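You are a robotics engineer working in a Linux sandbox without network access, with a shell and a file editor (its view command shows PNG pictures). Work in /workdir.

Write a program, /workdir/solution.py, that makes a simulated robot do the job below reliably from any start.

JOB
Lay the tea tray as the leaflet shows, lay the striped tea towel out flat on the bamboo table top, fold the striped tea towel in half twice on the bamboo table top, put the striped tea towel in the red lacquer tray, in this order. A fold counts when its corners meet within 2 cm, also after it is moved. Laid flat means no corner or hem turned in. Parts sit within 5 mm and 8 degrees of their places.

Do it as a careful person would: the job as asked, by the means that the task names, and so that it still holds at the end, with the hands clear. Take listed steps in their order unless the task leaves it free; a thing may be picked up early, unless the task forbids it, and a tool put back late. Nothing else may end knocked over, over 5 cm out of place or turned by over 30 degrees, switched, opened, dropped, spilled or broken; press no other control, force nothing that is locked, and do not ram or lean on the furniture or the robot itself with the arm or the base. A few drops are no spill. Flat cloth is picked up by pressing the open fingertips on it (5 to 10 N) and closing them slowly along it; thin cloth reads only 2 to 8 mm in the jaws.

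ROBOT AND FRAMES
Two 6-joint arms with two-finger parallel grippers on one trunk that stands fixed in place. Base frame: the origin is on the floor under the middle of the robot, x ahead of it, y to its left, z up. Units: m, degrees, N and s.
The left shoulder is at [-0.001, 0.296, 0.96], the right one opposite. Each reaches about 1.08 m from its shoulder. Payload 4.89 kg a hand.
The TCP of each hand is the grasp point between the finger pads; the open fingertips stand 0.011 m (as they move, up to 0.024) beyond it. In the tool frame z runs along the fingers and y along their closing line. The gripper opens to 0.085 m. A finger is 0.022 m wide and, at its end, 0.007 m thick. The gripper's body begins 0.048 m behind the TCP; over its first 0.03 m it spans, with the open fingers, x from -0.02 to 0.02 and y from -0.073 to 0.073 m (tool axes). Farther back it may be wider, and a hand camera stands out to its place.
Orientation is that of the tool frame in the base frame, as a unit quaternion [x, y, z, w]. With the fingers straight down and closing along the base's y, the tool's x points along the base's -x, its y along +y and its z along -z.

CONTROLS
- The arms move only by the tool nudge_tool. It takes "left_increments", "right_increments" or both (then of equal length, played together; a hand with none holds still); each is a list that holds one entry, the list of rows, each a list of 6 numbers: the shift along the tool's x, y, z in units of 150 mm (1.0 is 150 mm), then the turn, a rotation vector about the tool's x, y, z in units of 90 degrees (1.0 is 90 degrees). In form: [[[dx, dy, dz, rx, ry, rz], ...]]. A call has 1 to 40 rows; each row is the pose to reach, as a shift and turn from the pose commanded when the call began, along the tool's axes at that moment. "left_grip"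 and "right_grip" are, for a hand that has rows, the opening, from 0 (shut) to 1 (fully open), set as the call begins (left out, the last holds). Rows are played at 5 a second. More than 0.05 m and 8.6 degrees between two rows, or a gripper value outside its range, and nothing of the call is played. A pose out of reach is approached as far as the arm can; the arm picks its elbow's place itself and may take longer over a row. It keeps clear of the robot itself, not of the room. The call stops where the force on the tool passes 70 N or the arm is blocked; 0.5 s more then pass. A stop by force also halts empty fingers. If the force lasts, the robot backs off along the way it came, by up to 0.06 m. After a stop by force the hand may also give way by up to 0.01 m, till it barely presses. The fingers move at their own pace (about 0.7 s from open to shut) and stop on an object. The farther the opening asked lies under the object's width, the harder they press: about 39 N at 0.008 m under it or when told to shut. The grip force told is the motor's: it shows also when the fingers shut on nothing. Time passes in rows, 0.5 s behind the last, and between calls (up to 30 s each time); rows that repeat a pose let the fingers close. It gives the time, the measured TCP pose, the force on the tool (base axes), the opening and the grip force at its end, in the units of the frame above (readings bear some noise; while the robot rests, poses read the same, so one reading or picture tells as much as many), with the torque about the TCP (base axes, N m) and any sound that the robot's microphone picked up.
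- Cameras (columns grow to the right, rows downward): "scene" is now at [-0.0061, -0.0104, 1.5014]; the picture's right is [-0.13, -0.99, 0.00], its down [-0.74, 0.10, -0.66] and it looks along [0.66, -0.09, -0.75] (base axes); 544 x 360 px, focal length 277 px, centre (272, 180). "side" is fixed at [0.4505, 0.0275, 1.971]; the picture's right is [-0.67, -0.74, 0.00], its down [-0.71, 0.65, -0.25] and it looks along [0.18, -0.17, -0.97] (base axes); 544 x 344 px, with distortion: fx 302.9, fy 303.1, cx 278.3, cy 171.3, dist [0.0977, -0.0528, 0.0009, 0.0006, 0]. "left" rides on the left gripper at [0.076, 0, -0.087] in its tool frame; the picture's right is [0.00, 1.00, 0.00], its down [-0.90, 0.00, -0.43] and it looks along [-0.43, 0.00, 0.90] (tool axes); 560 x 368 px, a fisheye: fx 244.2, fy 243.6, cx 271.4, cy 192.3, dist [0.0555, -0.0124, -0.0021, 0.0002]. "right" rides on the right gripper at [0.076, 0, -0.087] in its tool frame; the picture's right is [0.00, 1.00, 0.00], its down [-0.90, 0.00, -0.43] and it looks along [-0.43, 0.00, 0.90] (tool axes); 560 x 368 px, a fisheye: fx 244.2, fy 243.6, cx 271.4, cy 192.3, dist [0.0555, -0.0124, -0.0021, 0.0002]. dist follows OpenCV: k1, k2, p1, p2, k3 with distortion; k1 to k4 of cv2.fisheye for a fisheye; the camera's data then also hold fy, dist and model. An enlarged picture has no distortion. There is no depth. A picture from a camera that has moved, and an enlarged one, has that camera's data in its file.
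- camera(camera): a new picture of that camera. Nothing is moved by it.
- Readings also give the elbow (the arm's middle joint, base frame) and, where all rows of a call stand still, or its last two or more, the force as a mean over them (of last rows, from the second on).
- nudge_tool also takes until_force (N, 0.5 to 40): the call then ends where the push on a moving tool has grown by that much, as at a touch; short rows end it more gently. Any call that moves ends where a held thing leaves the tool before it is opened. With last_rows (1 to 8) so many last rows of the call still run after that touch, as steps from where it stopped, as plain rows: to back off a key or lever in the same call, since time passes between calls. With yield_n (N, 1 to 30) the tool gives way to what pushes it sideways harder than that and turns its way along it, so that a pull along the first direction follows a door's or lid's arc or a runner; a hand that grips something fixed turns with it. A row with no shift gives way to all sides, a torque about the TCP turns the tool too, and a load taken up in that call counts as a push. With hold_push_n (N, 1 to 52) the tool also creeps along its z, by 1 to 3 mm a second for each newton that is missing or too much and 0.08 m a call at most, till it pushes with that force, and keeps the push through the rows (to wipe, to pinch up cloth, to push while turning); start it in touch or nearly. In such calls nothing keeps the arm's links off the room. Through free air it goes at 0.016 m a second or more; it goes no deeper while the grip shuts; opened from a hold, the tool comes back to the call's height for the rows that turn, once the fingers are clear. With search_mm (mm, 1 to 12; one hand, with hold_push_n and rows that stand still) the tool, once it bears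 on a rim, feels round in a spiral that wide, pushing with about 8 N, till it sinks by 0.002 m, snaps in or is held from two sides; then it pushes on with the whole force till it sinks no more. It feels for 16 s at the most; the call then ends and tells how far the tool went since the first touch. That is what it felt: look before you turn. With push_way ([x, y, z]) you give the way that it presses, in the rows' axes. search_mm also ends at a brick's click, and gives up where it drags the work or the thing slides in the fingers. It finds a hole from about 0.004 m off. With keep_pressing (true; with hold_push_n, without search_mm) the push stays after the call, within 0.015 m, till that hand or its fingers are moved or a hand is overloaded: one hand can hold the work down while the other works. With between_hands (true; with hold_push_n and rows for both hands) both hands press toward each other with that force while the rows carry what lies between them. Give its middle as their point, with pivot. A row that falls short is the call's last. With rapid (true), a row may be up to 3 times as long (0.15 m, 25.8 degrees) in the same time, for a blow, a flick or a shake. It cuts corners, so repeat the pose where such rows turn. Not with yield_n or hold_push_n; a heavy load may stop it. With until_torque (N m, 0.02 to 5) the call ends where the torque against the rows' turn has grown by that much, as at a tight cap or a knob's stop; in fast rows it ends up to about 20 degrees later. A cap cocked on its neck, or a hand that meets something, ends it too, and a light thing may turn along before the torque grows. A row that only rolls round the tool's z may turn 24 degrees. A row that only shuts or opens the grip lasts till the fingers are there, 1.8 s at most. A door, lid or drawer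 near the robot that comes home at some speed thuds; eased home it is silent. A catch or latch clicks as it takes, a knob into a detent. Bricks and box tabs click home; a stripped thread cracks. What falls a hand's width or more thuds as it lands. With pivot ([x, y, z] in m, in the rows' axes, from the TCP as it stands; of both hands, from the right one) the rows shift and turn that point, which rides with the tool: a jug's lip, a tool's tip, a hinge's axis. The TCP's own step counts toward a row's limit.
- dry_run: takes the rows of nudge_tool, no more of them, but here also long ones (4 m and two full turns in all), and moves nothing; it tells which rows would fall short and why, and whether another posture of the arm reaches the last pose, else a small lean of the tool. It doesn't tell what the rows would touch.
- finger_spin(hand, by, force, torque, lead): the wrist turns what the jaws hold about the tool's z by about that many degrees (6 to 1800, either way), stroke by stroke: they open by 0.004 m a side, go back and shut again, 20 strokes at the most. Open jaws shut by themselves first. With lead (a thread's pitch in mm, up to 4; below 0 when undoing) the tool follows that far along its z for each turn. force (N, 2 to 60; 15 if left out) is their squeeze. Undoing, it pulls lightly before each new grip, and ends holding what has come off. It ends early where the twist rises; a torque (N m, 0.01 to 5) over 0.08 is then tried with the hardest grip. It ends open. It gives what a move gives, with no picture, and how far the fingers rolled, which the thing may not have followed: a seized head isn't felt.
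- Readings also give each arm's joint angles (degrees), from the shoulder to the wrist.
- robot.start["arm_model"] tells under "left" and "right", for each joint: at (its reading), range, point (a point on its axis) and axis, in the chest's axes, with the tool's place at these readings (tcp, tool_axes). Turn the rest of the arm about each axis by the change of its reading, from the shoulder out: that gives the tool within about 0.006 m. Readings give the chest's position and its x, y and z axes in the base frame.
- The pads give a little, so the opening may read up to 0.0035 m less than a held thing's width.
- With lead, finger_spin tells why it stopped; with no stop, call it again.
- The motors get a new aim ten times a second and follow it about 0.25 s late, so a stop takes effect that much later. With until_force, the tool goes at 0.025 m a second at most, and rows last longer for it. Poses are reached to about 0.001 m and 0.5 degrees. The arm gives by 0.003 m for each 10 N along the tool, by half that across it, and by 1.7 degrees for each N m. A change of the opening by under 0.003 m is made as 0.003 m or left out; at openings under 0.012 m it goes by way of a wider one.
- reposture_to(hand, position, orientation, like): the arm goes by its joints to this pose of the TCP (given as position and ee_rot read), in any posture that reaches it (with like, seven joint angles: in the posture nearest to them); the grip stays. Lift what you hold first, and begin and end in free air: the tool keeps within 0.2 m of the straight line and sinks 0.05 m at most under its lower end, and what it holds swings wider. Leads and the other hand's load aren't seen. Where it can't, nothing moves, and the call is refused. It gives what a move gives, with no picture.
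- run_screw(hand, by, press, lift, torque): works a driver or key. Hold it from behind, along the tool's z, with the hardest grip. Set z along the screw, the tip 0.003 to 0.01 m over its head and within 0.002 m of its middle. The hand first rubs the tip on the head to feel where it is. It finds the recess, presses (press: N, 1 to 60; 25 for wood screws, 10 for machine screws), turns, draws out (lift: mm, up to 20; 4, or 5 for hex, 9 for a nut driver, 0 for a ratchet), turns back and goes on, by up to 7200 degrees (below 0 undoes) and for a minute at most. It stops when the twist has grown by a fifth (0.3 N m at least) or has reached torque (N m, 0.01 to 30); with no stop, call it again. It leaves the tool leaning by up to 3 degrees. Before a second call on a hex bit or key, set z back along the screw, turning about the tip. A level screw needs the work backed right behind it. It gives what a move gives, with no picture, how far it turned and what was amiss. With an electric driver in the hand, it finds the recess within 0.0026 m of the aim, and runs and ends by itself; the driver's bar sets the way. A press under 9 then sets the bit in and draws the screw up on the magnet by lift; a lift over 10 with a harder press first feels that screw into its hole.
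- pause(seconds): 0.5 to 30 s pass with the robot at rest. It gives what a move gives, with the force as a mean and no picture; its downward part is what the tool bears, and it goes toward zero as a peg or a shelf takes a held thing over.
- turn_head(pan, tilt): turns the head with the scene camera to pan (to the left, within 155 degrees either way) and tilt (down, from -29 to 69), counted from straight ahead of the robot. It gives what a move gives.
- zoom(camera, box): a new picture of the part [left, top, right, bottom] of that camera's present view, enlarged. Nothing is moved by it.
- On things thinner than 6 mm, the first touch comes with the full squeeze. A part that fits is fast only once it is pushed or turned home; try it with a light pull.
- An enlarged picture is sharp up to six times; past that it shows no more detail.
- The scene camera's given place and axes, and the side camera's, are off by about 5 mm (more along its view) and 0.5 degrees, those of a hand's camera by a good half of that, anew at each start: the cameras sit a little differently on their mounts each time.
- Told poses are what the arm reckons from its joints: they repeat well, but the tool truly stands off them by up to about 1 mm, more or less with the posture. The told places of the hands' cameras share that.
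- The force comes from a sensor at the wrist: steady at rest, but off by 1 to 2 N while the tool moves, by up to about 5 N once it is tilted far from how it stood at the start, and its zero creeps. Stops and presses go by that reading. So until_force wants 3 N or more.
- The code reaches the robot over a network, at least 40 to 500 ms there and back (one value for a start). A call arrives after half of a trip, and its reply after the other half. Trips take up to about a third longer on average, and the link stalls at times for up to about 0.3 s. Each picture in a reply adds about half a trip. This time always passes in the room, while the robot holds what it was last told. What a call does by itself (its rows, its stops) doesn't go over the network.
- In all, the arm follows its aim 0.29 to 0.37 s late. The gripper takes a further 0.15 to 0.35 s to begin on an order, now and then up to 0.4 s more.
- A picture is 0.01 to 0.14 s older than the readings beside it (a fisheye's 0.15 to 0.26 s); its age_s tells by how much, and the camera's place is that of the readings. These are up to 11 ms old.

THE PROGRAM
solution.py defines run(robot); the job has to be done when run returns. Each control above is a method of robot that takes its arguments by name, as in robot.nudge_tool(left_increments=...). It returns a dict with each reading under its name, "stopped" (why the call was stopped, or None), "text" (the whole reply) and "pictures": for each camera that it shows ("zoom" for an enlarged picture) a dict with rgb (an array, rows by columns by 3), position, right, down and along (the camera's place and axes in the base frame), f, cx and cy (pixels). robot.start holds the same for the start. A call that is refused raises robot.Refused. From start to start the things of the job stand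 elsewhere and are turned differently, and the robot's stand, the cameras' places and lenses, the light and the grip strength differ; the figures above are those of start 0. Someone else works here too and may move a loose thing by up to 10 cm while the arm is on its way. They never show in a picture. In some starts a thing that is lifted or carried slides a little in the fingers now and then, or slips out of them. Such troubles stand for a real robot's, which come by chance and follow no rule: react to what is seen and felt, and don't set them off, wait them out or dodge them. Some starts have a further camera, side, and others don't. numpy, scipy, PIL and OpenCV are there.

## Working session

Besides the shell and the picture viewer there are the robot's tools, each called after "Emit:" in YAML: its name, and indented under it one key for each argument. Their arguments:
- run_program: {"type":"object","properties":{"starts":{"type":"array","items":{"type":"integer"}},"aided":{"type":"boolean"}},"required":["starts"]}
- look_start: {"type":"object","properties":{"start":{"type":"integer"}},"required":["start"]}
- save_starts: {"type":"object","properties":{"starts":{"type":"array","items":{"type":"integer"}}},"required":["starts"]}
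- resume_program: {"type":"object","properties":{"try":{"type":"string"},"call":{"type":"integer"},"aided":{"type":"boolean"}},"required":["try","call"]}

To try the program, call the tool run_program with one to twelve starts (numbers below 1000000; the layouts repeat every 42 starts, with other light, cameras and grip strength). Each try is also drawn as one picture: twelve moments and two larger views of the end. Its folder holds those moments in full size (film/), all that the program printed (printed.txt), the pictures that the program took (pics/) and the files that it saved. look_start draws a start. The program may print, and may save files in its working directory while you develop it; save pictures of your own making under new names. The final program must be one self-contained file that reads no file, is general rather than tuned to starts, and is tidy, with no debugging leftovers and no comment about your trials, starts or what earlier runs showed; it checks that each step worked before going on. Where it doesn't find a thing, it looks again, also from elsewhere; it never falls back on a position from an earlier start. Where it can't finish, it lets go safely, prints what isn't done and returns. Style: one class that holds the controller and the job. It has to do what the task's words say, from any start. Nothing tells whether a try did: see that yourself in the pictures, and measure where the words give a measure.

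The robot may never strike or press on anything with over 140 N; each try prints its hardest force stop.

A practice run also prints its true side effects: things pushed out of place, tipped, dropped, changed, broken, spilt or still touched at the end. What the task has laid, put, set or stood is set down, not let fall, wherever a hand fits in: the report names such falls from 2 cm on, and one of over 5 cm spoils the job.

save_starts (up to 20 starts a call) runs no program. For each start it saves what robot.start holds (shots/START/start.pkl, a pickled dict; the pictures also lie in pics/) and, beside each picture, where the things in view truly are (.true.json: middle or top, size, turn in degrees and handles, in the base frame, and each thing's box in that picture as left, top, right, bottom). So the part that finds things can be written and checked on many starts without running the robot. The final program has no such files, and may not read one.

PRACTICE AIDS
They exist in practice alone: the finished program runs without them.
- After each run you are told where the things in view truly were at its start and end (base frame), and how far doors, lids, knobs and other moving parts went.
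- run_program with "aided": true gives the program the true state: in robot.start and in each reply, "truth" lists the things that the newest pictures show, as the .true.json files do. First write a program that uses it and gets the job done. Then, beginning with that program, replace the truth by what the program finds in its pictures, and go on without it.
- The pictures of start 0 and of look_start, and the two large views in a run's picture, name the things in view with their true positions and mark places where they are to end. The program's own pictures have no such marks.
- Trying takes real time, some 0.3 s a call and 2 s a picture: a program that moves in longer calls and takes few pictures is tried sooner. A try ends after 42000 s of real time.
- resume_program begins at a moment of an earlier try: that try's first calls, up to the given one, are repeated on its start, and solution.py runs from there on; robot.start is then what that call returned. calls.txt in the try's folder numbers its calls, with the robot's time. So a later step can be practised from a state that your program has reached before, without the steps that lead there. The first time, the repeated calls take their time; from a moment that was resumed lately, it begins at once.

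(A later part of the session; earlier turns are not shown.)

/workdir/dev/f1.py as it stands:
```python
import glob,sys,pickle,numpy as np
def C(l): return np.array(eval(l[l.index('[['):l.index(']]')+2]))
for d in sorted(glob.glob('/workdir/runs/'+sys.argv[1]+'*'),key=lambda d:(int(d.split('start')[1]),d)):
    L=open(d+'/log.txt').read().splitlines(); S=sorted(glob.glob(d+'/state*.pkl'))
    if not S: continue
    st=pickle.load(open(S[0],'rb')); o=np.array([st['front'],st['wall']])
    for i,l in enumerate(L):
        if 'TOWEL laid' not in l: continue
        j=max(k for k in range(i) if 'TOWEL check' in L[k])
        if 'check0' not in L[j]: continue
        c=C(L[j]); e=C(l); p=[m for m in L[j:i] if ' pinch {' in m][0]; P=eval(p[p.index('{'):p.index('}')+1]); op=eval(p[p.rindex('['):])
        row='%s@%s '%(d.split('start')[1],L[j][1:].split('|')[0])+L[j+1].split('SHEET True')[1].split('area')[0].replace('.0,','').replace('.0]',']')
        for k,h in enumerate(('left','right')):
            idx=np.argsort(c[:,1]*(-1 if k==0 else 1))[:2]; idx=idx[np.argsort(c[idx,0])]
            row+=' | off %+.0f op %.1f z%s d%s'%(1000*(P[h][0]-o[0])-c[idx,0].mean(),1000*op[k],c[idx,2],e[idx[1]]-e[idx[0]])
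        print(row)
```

```bash
cd /workdir; python3 dev/sum.py 035
```

```text
== 0 [401|1119s|4866]@97:23 D37@112:49 o lay@125:36 o lay@146:30 D38@161:49 W22@176:83 F26@198:99+ stroke@207:99+ <222 9,16+> <231 9,16+> <240 8,16+> <<254 17+>> <<265 16+>> <<282 21+>> END
   @291:25 o (stop!) lay@300:25 o lay@315:23 o lay@343:28 o lay@356:32 D32@371:47 W17@386:66 D39@401:44 | KeyError: 'time'
== 3 [476|1229s|5138]@99:26 D42@114:52 W22@129:94 F26@151:100+ stroke@160:100+ <175 9,17+> <184 8,17+> <193 9,18+> <<207 17+>> <<218 18+>> <<235 33->> ! the towel came to lie untidily in the t
      lay@239:27 o lay@255:22 o lay@268:29 o lay@282:34 o lay@295:32 D25@310:73 W26@325:80 F26@347:99+ stroke@356:99+ W26@371:92 F26@393:100+ stroke@402:100+ <417 3,13+> <426 3,13+> <435 2,13+> (short!) <<449 15+>> <<460 15+>> (stop!) (short!) ! the towel has left the fingers.
      lay@476:26 | KeyError: 'time'
== 5 [465|1123s|4893]@115:24 D39@130:51 W20@145:75 D37@160:54 W21@175:91 F26@197:99+ <212 6,8+> <221 6,9+> <230 7,8+> <<244 16+>> <<255 15+>> <<272 36->> ! the towel came to lie untidily in the t
      lay@276:28 o lay@292:28 o lay@305:43 D28@320:43 W20@335:91 F26@357:99+ stroke@366:99+ <381 7,18+> <390 6,18+> <399 6,18+> <408 4,18+> <417 4,18+> ! the towel would not come to lie at the 
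      lay@421:50 o lay@435:35 D28@450:60 W22@465:94 | KeyError: 'time'
== 8 [443|1104s|5306]@97:22 D38@112:53 W22@127:91 F26@149:99+ <164 7,8+> <173 6,9+> <182 6,7+> <191 6,8+> <<205 16+>> <<216 16+>> (stop!) <<233 61->> ! the towel came to lie untidily in the t
      lay@237:29 o lay@253:27 o lay@266:25 o lay@287:23 o lay@300:33 D28@315:47 (gap!) W17@330:28 D32@345:50 o lay@360:30 o lay@374:30 o lay@387:41 D41@402:46 o lay@415:24 o lay@443:17 | KeyError: 'time'
== 10 [402|1124s|4896]@98:26 D32@113:38 R W20@133:91 F25@155:99+ stroke@164:100+ <179 4,22+> <188 4,21+> <197 2,21+> <<211 21+>> <<222 19+>> <<239 37->> ! the towel came to lie untidily in the t
      lay@243:28 o lay@259:22 o lay@272:25 o lay@286:34 o lay@299:39 D35@314:51 W22@329:87 F26@351:97+ stroke@365:99+ W25@380:88 F26@402:98+ | KeyError: 'time'
== 13 [492|1159s|4927]@97:22 D35@112:47 W20@127:80 D43@142:53 W22@157:95 F26@179:100+ <194 8,9+> <203 6,9+> <212 8,9+> <<226 14+>> <<237 13+>> <<254 26+>> END
   @263:26 o lay@279:32 o lay@292:36 o lay@306:30 o lay@319:34 D33@334:43 W21@349:81 F21@371:88 W26@386:93 F26@408:100+ <423 2,11+> <432 2,10+> <441 3,11+> <450 2,12+> <<464 23+>> <<475 22+>> (stop!) <<492 24+>> END
    | [492|1159s|4927] END
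== 17 [373|1073s|5033]@97:23 D25@112:66 o lay@125:30 o lay@146:29 o lay@159:21 o lay@173:20 o lay@186:35 D30@201:63 o lay@216:34 o lay@230:31 o lay@243:34 o lay@264:28 o lay@277:38 D27@292:52 W16@307:72 F26@329:98+ stroke@336:97+ W26@351:90 F25@373:100+ | KeyError: 'time'
== 19 [476|1153s|5134]@93:20 D38@108:45 W18@123:78 F26@145:98+ stroke@154:98+ W26@169:92 F26@191:100+ stroke@200:100+ <215 2,14+> <224 3,14+> <233 2,14+> <<247 16+>> <<258 17+>> <<275 14+>> END
   @284:26 o (stop!) lay@293:25 o lay@308:39 o lay@329:35 o lay@342:38 D34@357:58 W23@372:93 F26@394:99+ stroke@401:99+ <416 5,7+> <425 5,6+> <434 5,11+> <<448 15+>> <<459 16+>> <<476 13+>> END
    | [476|1153s|5134] END
== 21 [469|1166s|5014]@97:23 D20@112:63 W22@127:97 F26@149:98+ stroke@158:98+ <173 22,39-> ! the fold came out uneven.
      lay@177:52 o lay@191:26 o lay@204:36 D41@219:54 W19@234:75 D42@249:45 o lay@262:35 o lay@283:42 D37@298:40 W20@313:88 F25@335:97+ stroke@344:96+ W26@359:91 F25@381:98+ stroke@388:98+ <403 5,8+> <412 4,9+> <421 5,9+> nipR ! the fingers missed the towel's end.
      lay@448:37 o lay@469:27 | KeyError: 'time'
== 24 [398|1070s|4854]@97:24 (stop!) ! the towel has left the fingers.
      lay@115:29 o lay@128:30 o lay@156:37 o lay@169:40 D35@184:53 W20@199:77 D42@214:47 W20@229:80 F23@251:91 D40@266:46 W18@281:80 F24@303:89 D41@318:47 W18@333:78 D39@348:49 W21@363:65 R D41@383:52 W21@398:97 | KeyError: 'time'
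== 26 [440|1090s|4891]@93:22 D37@108:46 W20@123:84 F26@145:99+ <160 17,24-> ! the fold came out uneven.
      lay@164:54 o lay@178:25 D35@193:54 W21@208:52 D43@223:49 W20@238:48 D43@253:56 W21@268:84 F26@290:99+ <305 3,8+> <314 3,7+> <323 4,6+> <<337 14+>> <<348 12+>> <<365 32->> ! the towel came to lie untidily in the t
      lay@369:27 o lay@385:27 o lay@398:34 o lay@412:36 o lay@425:34 D28@440:31 | KeyError: 'time'
== 29 [448|1150s|4808]@113:26 D34@128:39 R W20@148:75 F25@170:94 W26@185:90 F25@207:97 D43@222:53 W22@237:93 F23@259:97 D43@274:52 W23@289:90 F25@311:96+ stroke@325:95 W26@340:89 F25@362:98+ stroke@376:98+ W26@391:92 F26@413:100 D43@428:51 R W24@448:88 | KeyError: 'time'
```

```bash
cd /workdir; python3 dev/f1.py 035; wc -l src/*.py; cat dev/e9.py; cat dev/hooks.py
```

```text
0@207  ([354 290 354 295], 0.0024, [3 2 1 3])  | off +1 op 2.5 z[ 9 12] d[ -3  10 -12] | off +1 op 2.5 z[1 1] d[-5  8  0]
3@160  ([356 290 356 298], 0.0028, [2 1 1 3])  | off -2 op 2.0 z[10  4] d[ -2  11 -12] | off -2 op 2.4 z[2 1] d[ 0  9 -2]
3@402  ([357 295 356 299], 0.0026, [5 1 1 6])  | off -4 op 2.7 z[9 7] d[ -6   5 -11] | off -1 op 2.4 z[ 1 16] d[-2  2 -1]
5@197  ([357 292 353 298], 0.0027, [4 2 1 3])  | off +2 op 2.4 z[5 6] d[-2  4 -6] | off -3 op 2.4 z[1 1] d[-4  5  0]
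5@366  ([350 292 356 298], 0.0028, [2 7 2 7])  | off -3 op 2.4 z[15  2] d[ -9   5 -15] | off +5 op 2.4 z[6 1] d[-2 -1 -5]
8@149  ([353 289 356 298], 0.0021, [1 2 3 4])  | off +3 op 2.4 z[1 1] d[-1 -7  0] | off +2 op 2.4 z[2 9] d[ 1 -3 -6]
10@164  ([356 289 354 301], 0.0019, [6 2 2 3])  | off -3 op 2.9 z[17  7] d[ -5   9 -18] | off -4 op 2.4 z[1 1] d[-1  3 -2]
13@179  ([359 292 356 297], 0.0023, [4 2 1 2])  | off +2 op 2.9 z[3 6] d[-1  6 -7] | off +2 op 4.8 z[4 2] d[-3  5 -5]
13@408  ([357 294 354 296], 0.0016, [3 0 1 2])  | off +5 op 4.8 z[1 4] d[ 1  1 -3] | off +3 op 4.0 z[6 9] d[ -3   3 -10]
19@200  ([356 296 358 298], 0.0015, [6 4 2 4])  | off -4 op 4.1 z[9 6] d[ -5   6 -12] | off -1 op 2.9 z[1 1] d[-2  1  0]
19@401  ([357 292 355 297], 0.0021, [2 2 1 3])  | off -2 op 5.3 z[1 9] d[-1  4 -2] | off -1 op 2.4 z[3 8] d[-1  5 -5]
21@158  ([363 293 354 298], 0.0045, [6 2 7 4])  | off +3 op 2.5 z[ 1 20] d[ -8 -20  -1] | off +6 op 2.5 z[1 2] d[ 30 -25   0]
21@388  ([350 294 354 292], 0.003, [9 3 2 1])  | off +1 op 2.5 z[1 8] d[ 1  8 -4] | off +5 op 2.5 z[1 1] d[-3  4 -1]
26@145  ([366 293 355 295], 0.0092, [1 1 1 4])  | off +1 op 2.5 z[ 1 18] d[-19 -15   0] | off +1 op 2.5 z[4 1] d[  0 -17  -1]
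26@290  ([358 290 352 298], 0.0018, [5 2 1 3])  | off -2 op 2.5 z[1 1] d[-1  2 -2] | off -5 op 2.5 z[6 1] d[-4  6 -3]
   64 src/00_head.py
  130 src/10_geom.py
  143 src/20_vision.py
  197 src/25_teavision.py
  175 src/30_clothvision.py
  158 src/40_ctrl.py
  321 src/50_tea.py
  474 src/60_cloth.py
    4 src/90_run.py
 1666 total
def run(robot):
    global S
    s=S=Dev(robot)
    try:
        s.work(); s.log('END')
        if time.time()-s.t0<3000:
            s.put_in_tray(s.second_fold(s.first_fold(s.spread_towel('folded')))); s.log('END')
    except Exception: print(traceback.format_exc())
V={}; LIMIT=4800
trace('lower_part','take_part','set_part_down','locate','inspect_tray','hang_taut','take_ends','lay_doubled','take_short_edge','take_edge','draw_over_edge','lay_flat','stroke_out','take_outermost','take_fold','put_towel_down','put_in_tray','find_red_tray','lay_tea_tray')
_brief=brief
def brief(v): return 'view' if isinstance(v,dict) and 'towel' in v else _brief(v)
def carry(s,*a,**k):
    try: TeaJob.carry(s,*a,**k)
    finally: s.snap('carry')
def pinch(s,p,*a,**k):
    n=s.n
    try: TeaJob.pinch(s,p,*a,**k)
    finally: s.log('pinch',brief(p),'retry' if s.n-n>5+5*k.get('layered',0) else '',[s.opening(h) for h in p])
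    if 'layered' in k or 'force' in k: peek(s,'pinched',list(p),.06)
def slip_off(s,hands,by):
    peek(s,'laid',hands,.09); TeaJob.slip_off(s,hands,by)
def survey(s,*a):
    old,s.tag=s.tag,'survey'; v=TeaJob.survey(s,*a); s.tag=old; return v
Dev.carry=carry; Dev.pinch=pinch; Dev.survey=survey; Dev.slip_off=slip_off; _lies=lies_as
def lies_as(view,size,*tol,**k):
    r=fit_sheet(view); ok=_lies(view,size,*tol,**k); S.cloth('check%d'%round(np.log2(TOWEL.prod()/size.prod())))
    S.log('SHEET',ok is not None,r and (np.round(1000*norm(r[0]-np.roll(r[0],-1,0))).tolist(),brief(r[1]),np.round(1000*norm(outline(view)[0]-r[0][:,None]).min(1)).tolist()),'area %.3f'%(view['towel'].sum()*VIEW_STEP**2/size.prod())); checkpoint(S)
    if time.time()-S.t0>LIMIT and size.prod()>.1: raise KeyError('time')
    return ok
def peek(s,tag,hands=('right',),r=.07):
    old,s.tag=s.tag,tag
    for h in hands: s.look(h,s.tip(h),r)
    s.tag=old; s.cloth(tag); s.log('   tips',[np.round(1000*(s.tip(h)-(s.front,s.wall,TABLE))).tolist() for h in HANDS],[s.now[h+'_force'] for h in HANDS])
def meet(s,tag):
    c=np.array(s.truth['striped tea towel'][0]['own_corners']); d=norm(c[:,None]-c)[np.triu_indices(4,1)]
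    s.log('MEET',tag,np.round(1000*d).astype(int).tolist())
def take_by_faces(s,c):
    s.log('JUT',brief({h:v[0]-s.front for h,v in c.items()}))
    try: TeaJob.take_by_faces(s,c)
    finally: peek(s,'faces',HANDS,.06)
Dev.take_by_faces=take_by_faces
def take_fold(s,h,*a):
    TeaJob.take_fold(s,h,*a); s.log('NIP',h,s.opening(h)); peek(s,'pinched',[h],.06)
Dev.take_fold=take_fold
```

```bash
cd /workdir; cat src/00_head.py; cat src/60_cloth.py | head -260
```

```text
"""Lay the tea tray, then spread the tea towel, fold it twice and put it in the red tray."""
import contextlib

import cv2
import numpy as np
from scipy import ndimage, optimize
from scipy.spatial.transform import Rotation

X, Y, Z = np.eye(3)
HANDS = ("left", "right")
OTHER = {"left": "right", "right": "left"}
SIDE = {"left": 1, "right": -1}
OPEN = 0.085
JOINT_MARGINS = np.array([(3, -3), (3, -3), (18, -5.5), (3, -3), (3, -3), (3, -3)])
TABLE = 0.74
LINK_RADII = np.array([0.07, 0.063, 0.055, 0.05])
WALL_MARGIN = 0.012
# The wrist has to stay ahead of this x or above this z, or it meets the trunk.
TRUNK = (0.25, 0.865)

# The tea set. The tray's axes: x along its length toward the cups, y to the left of that.
TRAY_HALF, TRAY_TOP, RECESS_FLOOR = np.array([0.1125, 0.07]), 0.023, 0.018
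RECESSES = np.array([(-0.0565, 0.0), (0.0495, -0.026), (0.018, 0.0335), (0.0805, 0.0335)])
RECESS_RADII = (0.0268, 0.0165, 0.0165, 0.0165)
# ring: radius and height of the edge that a part is measured by; grip: width and height of the place
# where it is held; low: how far down on it the fingers come; play: the room it has in its seat.
PARTS = {
    "teapot": {"radius": 0.033, "height": 0.055, "ring": (0.0204, 0.055), "grip": (0.066, 0.030),
               "low": 0.013, "play": 0.004},
    "lid": {"radius": 0.0245, "height": 0.028, "ring": (0.0248, 0.007), "grip": (0.0146, 0.025),
            "low": 0.015, "play": 0.002},
    "cup": {"radius": 0.025, "height": 0.033, "ring": (0.0252, 0.033), "grip": (0.049, 0.032),
            "low": 0.013, "play": 0.003},
}
# Spout and handle as chains of balls: distance from the pot's axis, height, radius.
SPOUT = np.array([(32, 24, 6.5), (47, 30, 5.2), (56, 50, 3.5)]) / 1000
HANDLE = np.array([(-30, 41, 3.7), (-46, 44, 3.7), (-54, 39, 3.7), (-55, 28, 3.7),
                   (-50, 21, 3.7), (-33, 18, 3.7)]) / 1000
LID_SEAT = 0.048
# The leaflet's order: each part with its recess and its height over the table.
PLACES = (("teapot", 0, RECESS_FLOOR), ("lid", 0, RECESS_FLOOR + LID_SEAT),
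          ("cup", 1, RECESS_FLOOR), ("cup", 2, RECESS_FLOOR), ("cup", 3, RECESS_FLOOR))
MAP_STEP = 0.0025
TRAVEL = TABLE + 0.15
GRIP_PLAY = 0.015
HOVER = 0.016
LEFT_REST = np.array([0.5, 0.25, 1.05, 0, 0, 0])

# The towel: length and width, and the openings that pinch it where it lies flat and at a fold.
TOWEL = np.array([0.355, 0.298])
HALVED, QUARTERED = TOWEL / (2, 1), TOWEL / 2
PINCH, CREASE, NIP = 0.042, 0.035, 0.03
# How far an end juts over the table's edge; heading and lean of the fingers that take it; their yaw once it is turned.
JUT, SCOOP, TURNED = 0.021, {"left": (-76, 40), "right": (87, 45)}, {"left": -5, "right": -163}
# The way of a finger under that end: how far inside the corner, how high over the table, and the opening.
SCOOPING = ((-0.005, 0, 0.06), (-0.005, -0.028, 0.06), (0.017, -0.028, 0.06), (0.017, -0.004, 0.03), (0.017, 0.005, 0))
# The way of an end that is turned over: its share of the towel's length, its height, and its share of the roll.
PAGE = ((0.06, 0.045, 0.2), (0.3, 0.1, 0.5), (0.5, 0.115, 0.6), (0.7, 0.09, 0.7), (0.95, 0.025, 0.95), (1, 0, 1))
# Fingertips that turn the towel on the table have to turn this much farther than it.
SLIP = 1.1
VIEW_STEP = 0.0015
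RED_TRAY, RED_FLOOR, RED_RIM = np.array([0.245, 0.215]), 0.004, 0.018
# The stages of the way along which cloth is laid out, and the fingers' lean at its end.
LAYING, BRUSH = np.array([0, 0.1, 0.25, 0.45, 0.65, 0.85, 1]), 35

    # ---------------------------------------------------------------- handling cloth

    def rest(self, hand):
        spot = vec(self.front + 0.05, self.wall + 0.54 + 0.35 * SIDE[hand], 1.0)
        if norm(self.tip(hand) - spot) > 0.03:
            self.travel({hand: self.leaned(hand, spot)})

    def look_down(self, centre, height, radius):
        """An enlarged picture of a spot on the table, from the right camera that high over it."""
        self.rest("left")
        spot = vec(centre[0] + 0.076 - 0.1 * height, centre[1], TABLE + height - 0.1)
        self.travel({"right": self.leaned("right", spot)}, TABLE + 0.11, grip=OPEN)
        return self.look("right", vec(centre, TABLE), radius)

    def survey(self):
        """The towel as it lies; if it isn't on the free strip, it is sought round about."""
        for x, y in ((0.2, 0.03), (0.25, 0.22), (0.3, -0.15), (0.1, 0.1)):
            centre = vec(self.front + x, self.lane + y)
            view = towel_view(self.look_down(centre, 0.47, 0.31), centre, 0.31, self.front)
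            if covered(view) > 0.08:
                return view
        raise RuntimeError("the towel was not found")

    def find_red_tray(self):
        """Finds the red tray, and the middle of the free strip between it and the tea tray."""
        for x, y in ((0.22, 0.68), (0.15, 0.66), (0.3, 0.68), (0.22, 0.6)):
            centre = vec(self.front + x, self.wall + y)
            found = find_red_tray(self.look_down(centre, 0.45, 0.31), centre)
            if found:
                middle, turn = self.red_tray = found
                self.lane = (self.tray[1] + TRAY_HALF[0] + middle[1] - np.abs(towards(90 - turn)) @ RED_TRAY / 2) / 2
                return found
        raise RuntimeError("the red tray was not found")

    def obstacles(self):
        """How high things stand that the fingers must keep off; beyond the table's edge they can't press."""
        points = map_points()
        rim = np.abs(depth_in(self.red_tray, points) - 0.003) < 0.003
        low = np.maximum(RED_RIM * rim, 0.004 * (points[..., 0] < self.front - 0.012))
        return widened(np.maximum(self.fixtures(), TABLE + low), 0.007)

    def pinch_pose(self, hand, spot, ridge, yaw=0.0, tilt=0.0, opening=PINCH, askew=0):
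        """The pose that pinches up a ridge with that heading, as near to a yaw and a tilt as can be, or None."""
        ground, yaw = self.obstacles(), yaw + wrap(ridge - yaw, 180)
        swept = np.vstack([hand_hull(width) for width in np.linspace(0, opening, 3)])
        changes = [(turn, more) for turn in range(-askew, askew + 1, 15) for more in range(-40, 41, 10)
                   if abs(tilt + more) < 46 and abs(yaw + turn) < 170]
        for turn, more in sorted(changes, key=lambda change: np.hypot(1.5 * change[0], change[1])):
            lean = towards(yaw + turn) * (tilt + more)
            place = spot + towards(ridge) * 0.012 * abs(turn) / 45 + 0.008 * unit(lean)
            p = tip_pose(vec(place, TABLE + 0.002), yaw + turn, lean, opening)
            hull = p[:3] + swept @ axes(p).T
            if (hull[:, 2] > map_height(ground, hull)).all() and self.possible(hand, above(p, 0.03), opening):
                return p
        return None

    def corner_pose(self, hand, tip, along, inward, yaw):
        """The pose that pinches a ridge along one hem of a corner, or else in some other way."""
        for ridge, across in ((along, inward), (inward, along)):
            p = self.pinch_pose(hand, tip + 0.018 * ridge + 0.03 * across, heading(ridge), yaw)
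            if p is not None:
                return p
        return self.end_pose(hand, tip, unit(along + inward), yaw)

    def end_pose(self, hand, tip, inward, yaw):
        """The pose that gathers up an end of the towel, whatever its shape."""
        return self.pinch_pose(hand, tip + 0.028 * inward, heading(inward), yaw, 10, askew=45)

    def can_take(self, poses):
        return all(p is not None for p in poses.values()) and self.gap_between(poses) > 0.015

    def hover(self, poses, opening):
        if any(p is None for p in poses.values()):
            raise RuntimeError("the towel lies where the fingers can't get at it")
        self.travel({h: above(p, 0.03) for h, p in poses.items()}, TABLE + 0.1, grip=opening)

    def press(self, poses, force):
        self.move({h: [above(p, 0.002)] for h, p in poses.items()}, speed=0.05)
        self.set_grip(poses, None, hold=3, hold_push_n=force)

    def lift_off(self, hands, by=0.05 * Z, speed=0.1):
        self.move({h: [self.in_reach(h, self.shifted(h, by))] for h in hands}, speed)

    def let_go(self, hands):
        self.set_grip(hands, 0.05, hold=4)
        self.lift_off(hands)

    def pinch(self, poses, opening=PINCH):
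        """Presses the open fingertips on the cloth and shuts them along it; a hand that gets none tries again."""
        self.hover(poses, opening)
        empty = poses
        for _ in range(2):
            self.press(empty, 8)
            self.set_grip(empty, 0, hold=5, hold_push_n=8)
            empty = {h: p for h, p in empty.items() if h not in self.holding()}
            if not empty:
                return
            self.move({h: [above(p, 0.012)] for h, p in empty.items()}, speed=0.05, hold=1)
            self.set_grip(empty, opening, hold=3)
        self.let_go(poses)
        raise RuntimeError("the fingers got no hold of the towel")

    def holding(self):
        return [h for h in HANDS if 0.0008 < self.opening(h) < 0.018]

    def carry(self, paths, speed=0.2, **how):
        stopped = self.move(paths, speed, **how)
        if set(paths) - set(self.holding()):
            raise RuntimeError("the towel has left the fingers")
        if stopped and "until_force" not in how:
            raise RuntimeError(f"the towel was held up ({stopped})")

    def side_by_side(self, track, span, yaws):
        return {h: [self.leaned(h, spot + SIDE[h] * span / 2 * Y, yaws[h], opening=0) for spot in track] for h in HANDS}

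    def hang_taut(self, spot, longest, yaws):
        """Lifts the towel between both hands and draws it taut; tells how far apart they then are."""
        apart = self.tip("left") - self.tip("right")
        span = np.clip(norm(apart), 0.14, longest) - 0.015
        halfway = (apart + span * Y) / 2
        bulge = pose((span * unit(halfway) - halfway) / 2)
        self.carry({h: [lifted, (lifted + end) / 2 + SIDE[h] * bulge, end]
                    for h, (end,) in self.side_by_side([spot], span, yaws).items()
                    for lifted in [self.shifted(h, 0.05 * Z)]}, hold=2)
        self.carry(self.side_by_side([spot], longest, yaws), speed=0.008 + (longest - span) / 25, until_force=3.5)
        return self.tip("left")[1] - self.tip("right")[1] - 0.005

    def put_towel_down(self):
        """Lays whatever hangs in the fingers in a streak on the free strip, and lets go."""
        hands = self.holding()
        if not hands:
            return
        for hand in set(HANDS) - set(hands):
            self.let_go([hand])
            self.rest(hand)
        middle = np.mean([self.tip(h) for h in hands], axis=0)
        aslant, length = (35, 0.41) if len(hands) == 1 else (0, 0.25)
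        way = vec(towards(180 + aslant), 0)
        track = laying_track(vec(self.front + 0.2, self.lane + 0.015, TABLE + 0.015) + length / 2 * way, way, length, 0)
        lifted = [vec(spot[:2], TABLE + length + 0.07) for spot in (middle, track[0])]
        self.move({h: [self.leaned(h, spot + (self.tip(h) - middle) * (1, 1, 0), self.at(h)[3], opening=0)
                       for spot in (*lifted, *track)] for h in hands}, speed=0.15)
        self.let_go(hands)

    def recover(self, trouble):
        """Frees the hands after a step has failed, and looks for the red tray unless the towel hides it."""
        print(f"Taking the towel anew: {trouble}.")
        self.put_towel_down()
        with contextlib.suppress(RuntimeError):
            self.find_red_tray()

    # ---------------------------------------------------------------- spreading the towel

    def spread_towel(self, lying):
        """Looks at the towel and works on it, again and again till it lies flat; gives its corners."""
        done = [lying]
        for _ in range(30):
            view = self.survey()
            sheet = lies_as(view, TOWEL, 0.012, 0.035)
            gaps = np.zeros(4) if sheet is None else corner_gaps(view, sheet)
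            curled = np.flatnonzero(gaps > 0.0072 + 0.001 * min(done.count("stroked"), 4))
            if sheet is not None and len(curled) == 0:
                return sheet
            try:
                if len(curled) and done[-1] != "stroked":
                    done.append("stroked")
                    for k in curled:
                        self.stroke_out(sheet, k, gaps[k])
                else:
                    done.append(self.open_further(view, done, turn_over=len(curled) > 0))
            except RuntimeError as trouble:
                done.append("shaken")
                self.recover(trouble)
        raise RuntimeError("the towel would not lie flat")

    def open_further(self, view, done, turn_over):
        """Takes the towel by the best hold that it offers and lays it anew; tells how it was laid.
        The edge that trailed last is the cleanest; taken by its near edge, the towel is drawn in face down."""
        drawn = done[-1] == "drawn"
        ends = edge_ends(view, -X if drawn or turn_over else X) if lies_open(view) else None
        whole = ends and norm(ends["left"][0] - ends["right"][0]) > TOWEL[1] - (0.05 if drawn else 0.025)
        if whole and drawn:
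            self.lay_flat(self.take_edge(ends))
            return "flat"
        if whole and done[-4:].count("flat") < 2:
            yaws = self.take_edge(ends)
        else:
            yaws = done[-1] == "doubled" and self.take_short_edge(view)
        if yaws:
            self.draw_over_edge(yaws)
            return "drawn"
        stretched = done[-1] != "doubled" and extent(view) > 0.38 or done[-4:] == 2 * ["shaken", "trailed"]
        if (stretched or done[-1] in ("heaped", "drawn")) and self.take_ends(view):
            self.lay_doubled()
            return "doubled"
        trailed = done[-1] in ("doubled", "shaken")
        if trailed:
            self.take_outermost(view, 20, 0.01)
        else:
            self.take_top_layer(view)
        self.put_towel_down()
        return "trailed" if trailed else "shaken"

    def take_outermost(self, view, way, inset):
        """Pinches the towel with one hand, as far out toward a heading as can be, that far inside its outline."""
        depth = VIEW_STEP * ndimage.distance_transform_edt(view["towel"])
        cloth = view["points"][depth > min(inset, 0.8 * depth.max())][:, :2]
        for spot in cloth[np.argsort(-cloth @ towards(way))][::150]:
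            hand = "left" if spot[1] > self.lane + 0.15 else "right"
            p = self.pinch_pose(hand, spot, way, askew=90)
            if p is not None:
                self.rest(OTHER[hand])
                self.pinch({hand: p})
                return hand
        raise RuntimeError("the towel lies where it can't be pinched")

    def take_top_layer(self, view):
        """Pinches one layer alone if it can, so that the folds fall open when it is lifted."""
        for way in (135, 45, -45):
            if self.holding():
                self.let_go(self.holding())
            hand = self.take_outermost(view, way, 0.035)
            self.lift_off([hand], 0.03 * Z)
            if self.opening(hand) < 0.0028:
                return

    def take_ends(self, view):
        """Pinches two ends of the towel that lie far apart, whatever its shape; tells whether it could."""
        line, own = outline(view)
        line = line[own & (line[:, 0] > self.front + 0.015)]
        if len(line) == 0:
            return False
        pairs = [{h: end_of(view, line, SIDE[h] * towards(way)) for h in HANDS} for way in range(30, 166, 15)]
        for ends in sorted(pairs, key=lambda ends: -norm(ends["left"][0] - ends["right"][0])):
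            turn = wrap(heading(ends["left"][0] - ends["right"][0]) - 90)
            poses = {h: self.end_pose(h, *end, np.clip(turn - 75 * SIDE[h], -100, 100)) for h, end in ends.items()}
            if abs(turn) < 95 and self.can_take(poses):
                self.pinch(poses)
                return True
        return False

    def lay_doubled(self):
        """Lays the towel down doubled along the line between the hands, so that a corner trails."""
        yaws, depth = {h: -90 * SIDE[h] for h in HANDS}, TOWEL.prod() / norm(TOWEL)
        track = laying_track(vec(self.front + 0.07, self.lane, TABLE + 0.015), -X, depth, 0.05)
        span = self.hang_taut(track[0] + (-0.08, 0.06, 0.07), norm(TOWEL) - 0.03, yaws)
        # A wide span passes left of the tea tray, and ends right of a red tray that stands near the edge.
        back = np.interp(self.red_tray[0][0] - self.front, (0.22, 0.26), (2, 1))
        aside = max(span / 2 - 0.16, 0) * (1 - back * LAYING ** 2)
        self.carry(self.side_by_side(track + np.outer(aside, Y), span, yaws), speed=0.15)
        self.let_go(HANDS)

    def take_short_edge(self, view):
        """Pinches a corner and the far end of its short edge; gives the yaws that square it up, or None."""
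        for hand, tip, along, inward, end in short_edges(view):
            turn = wrap(-90 * SIDE[hand] - heading(along))
            yaws = {h: np.clip(-45 * SIDE[h] - turn, -70, 70) for h in HANDS}
            poses = {hand: self.corner_pose(hand, tip, inward, along, yaws[hand]),
                     OTHER[hand]: self.end_pose(OTHER[hand], *end, yaws[OTHER[hand]])}
```

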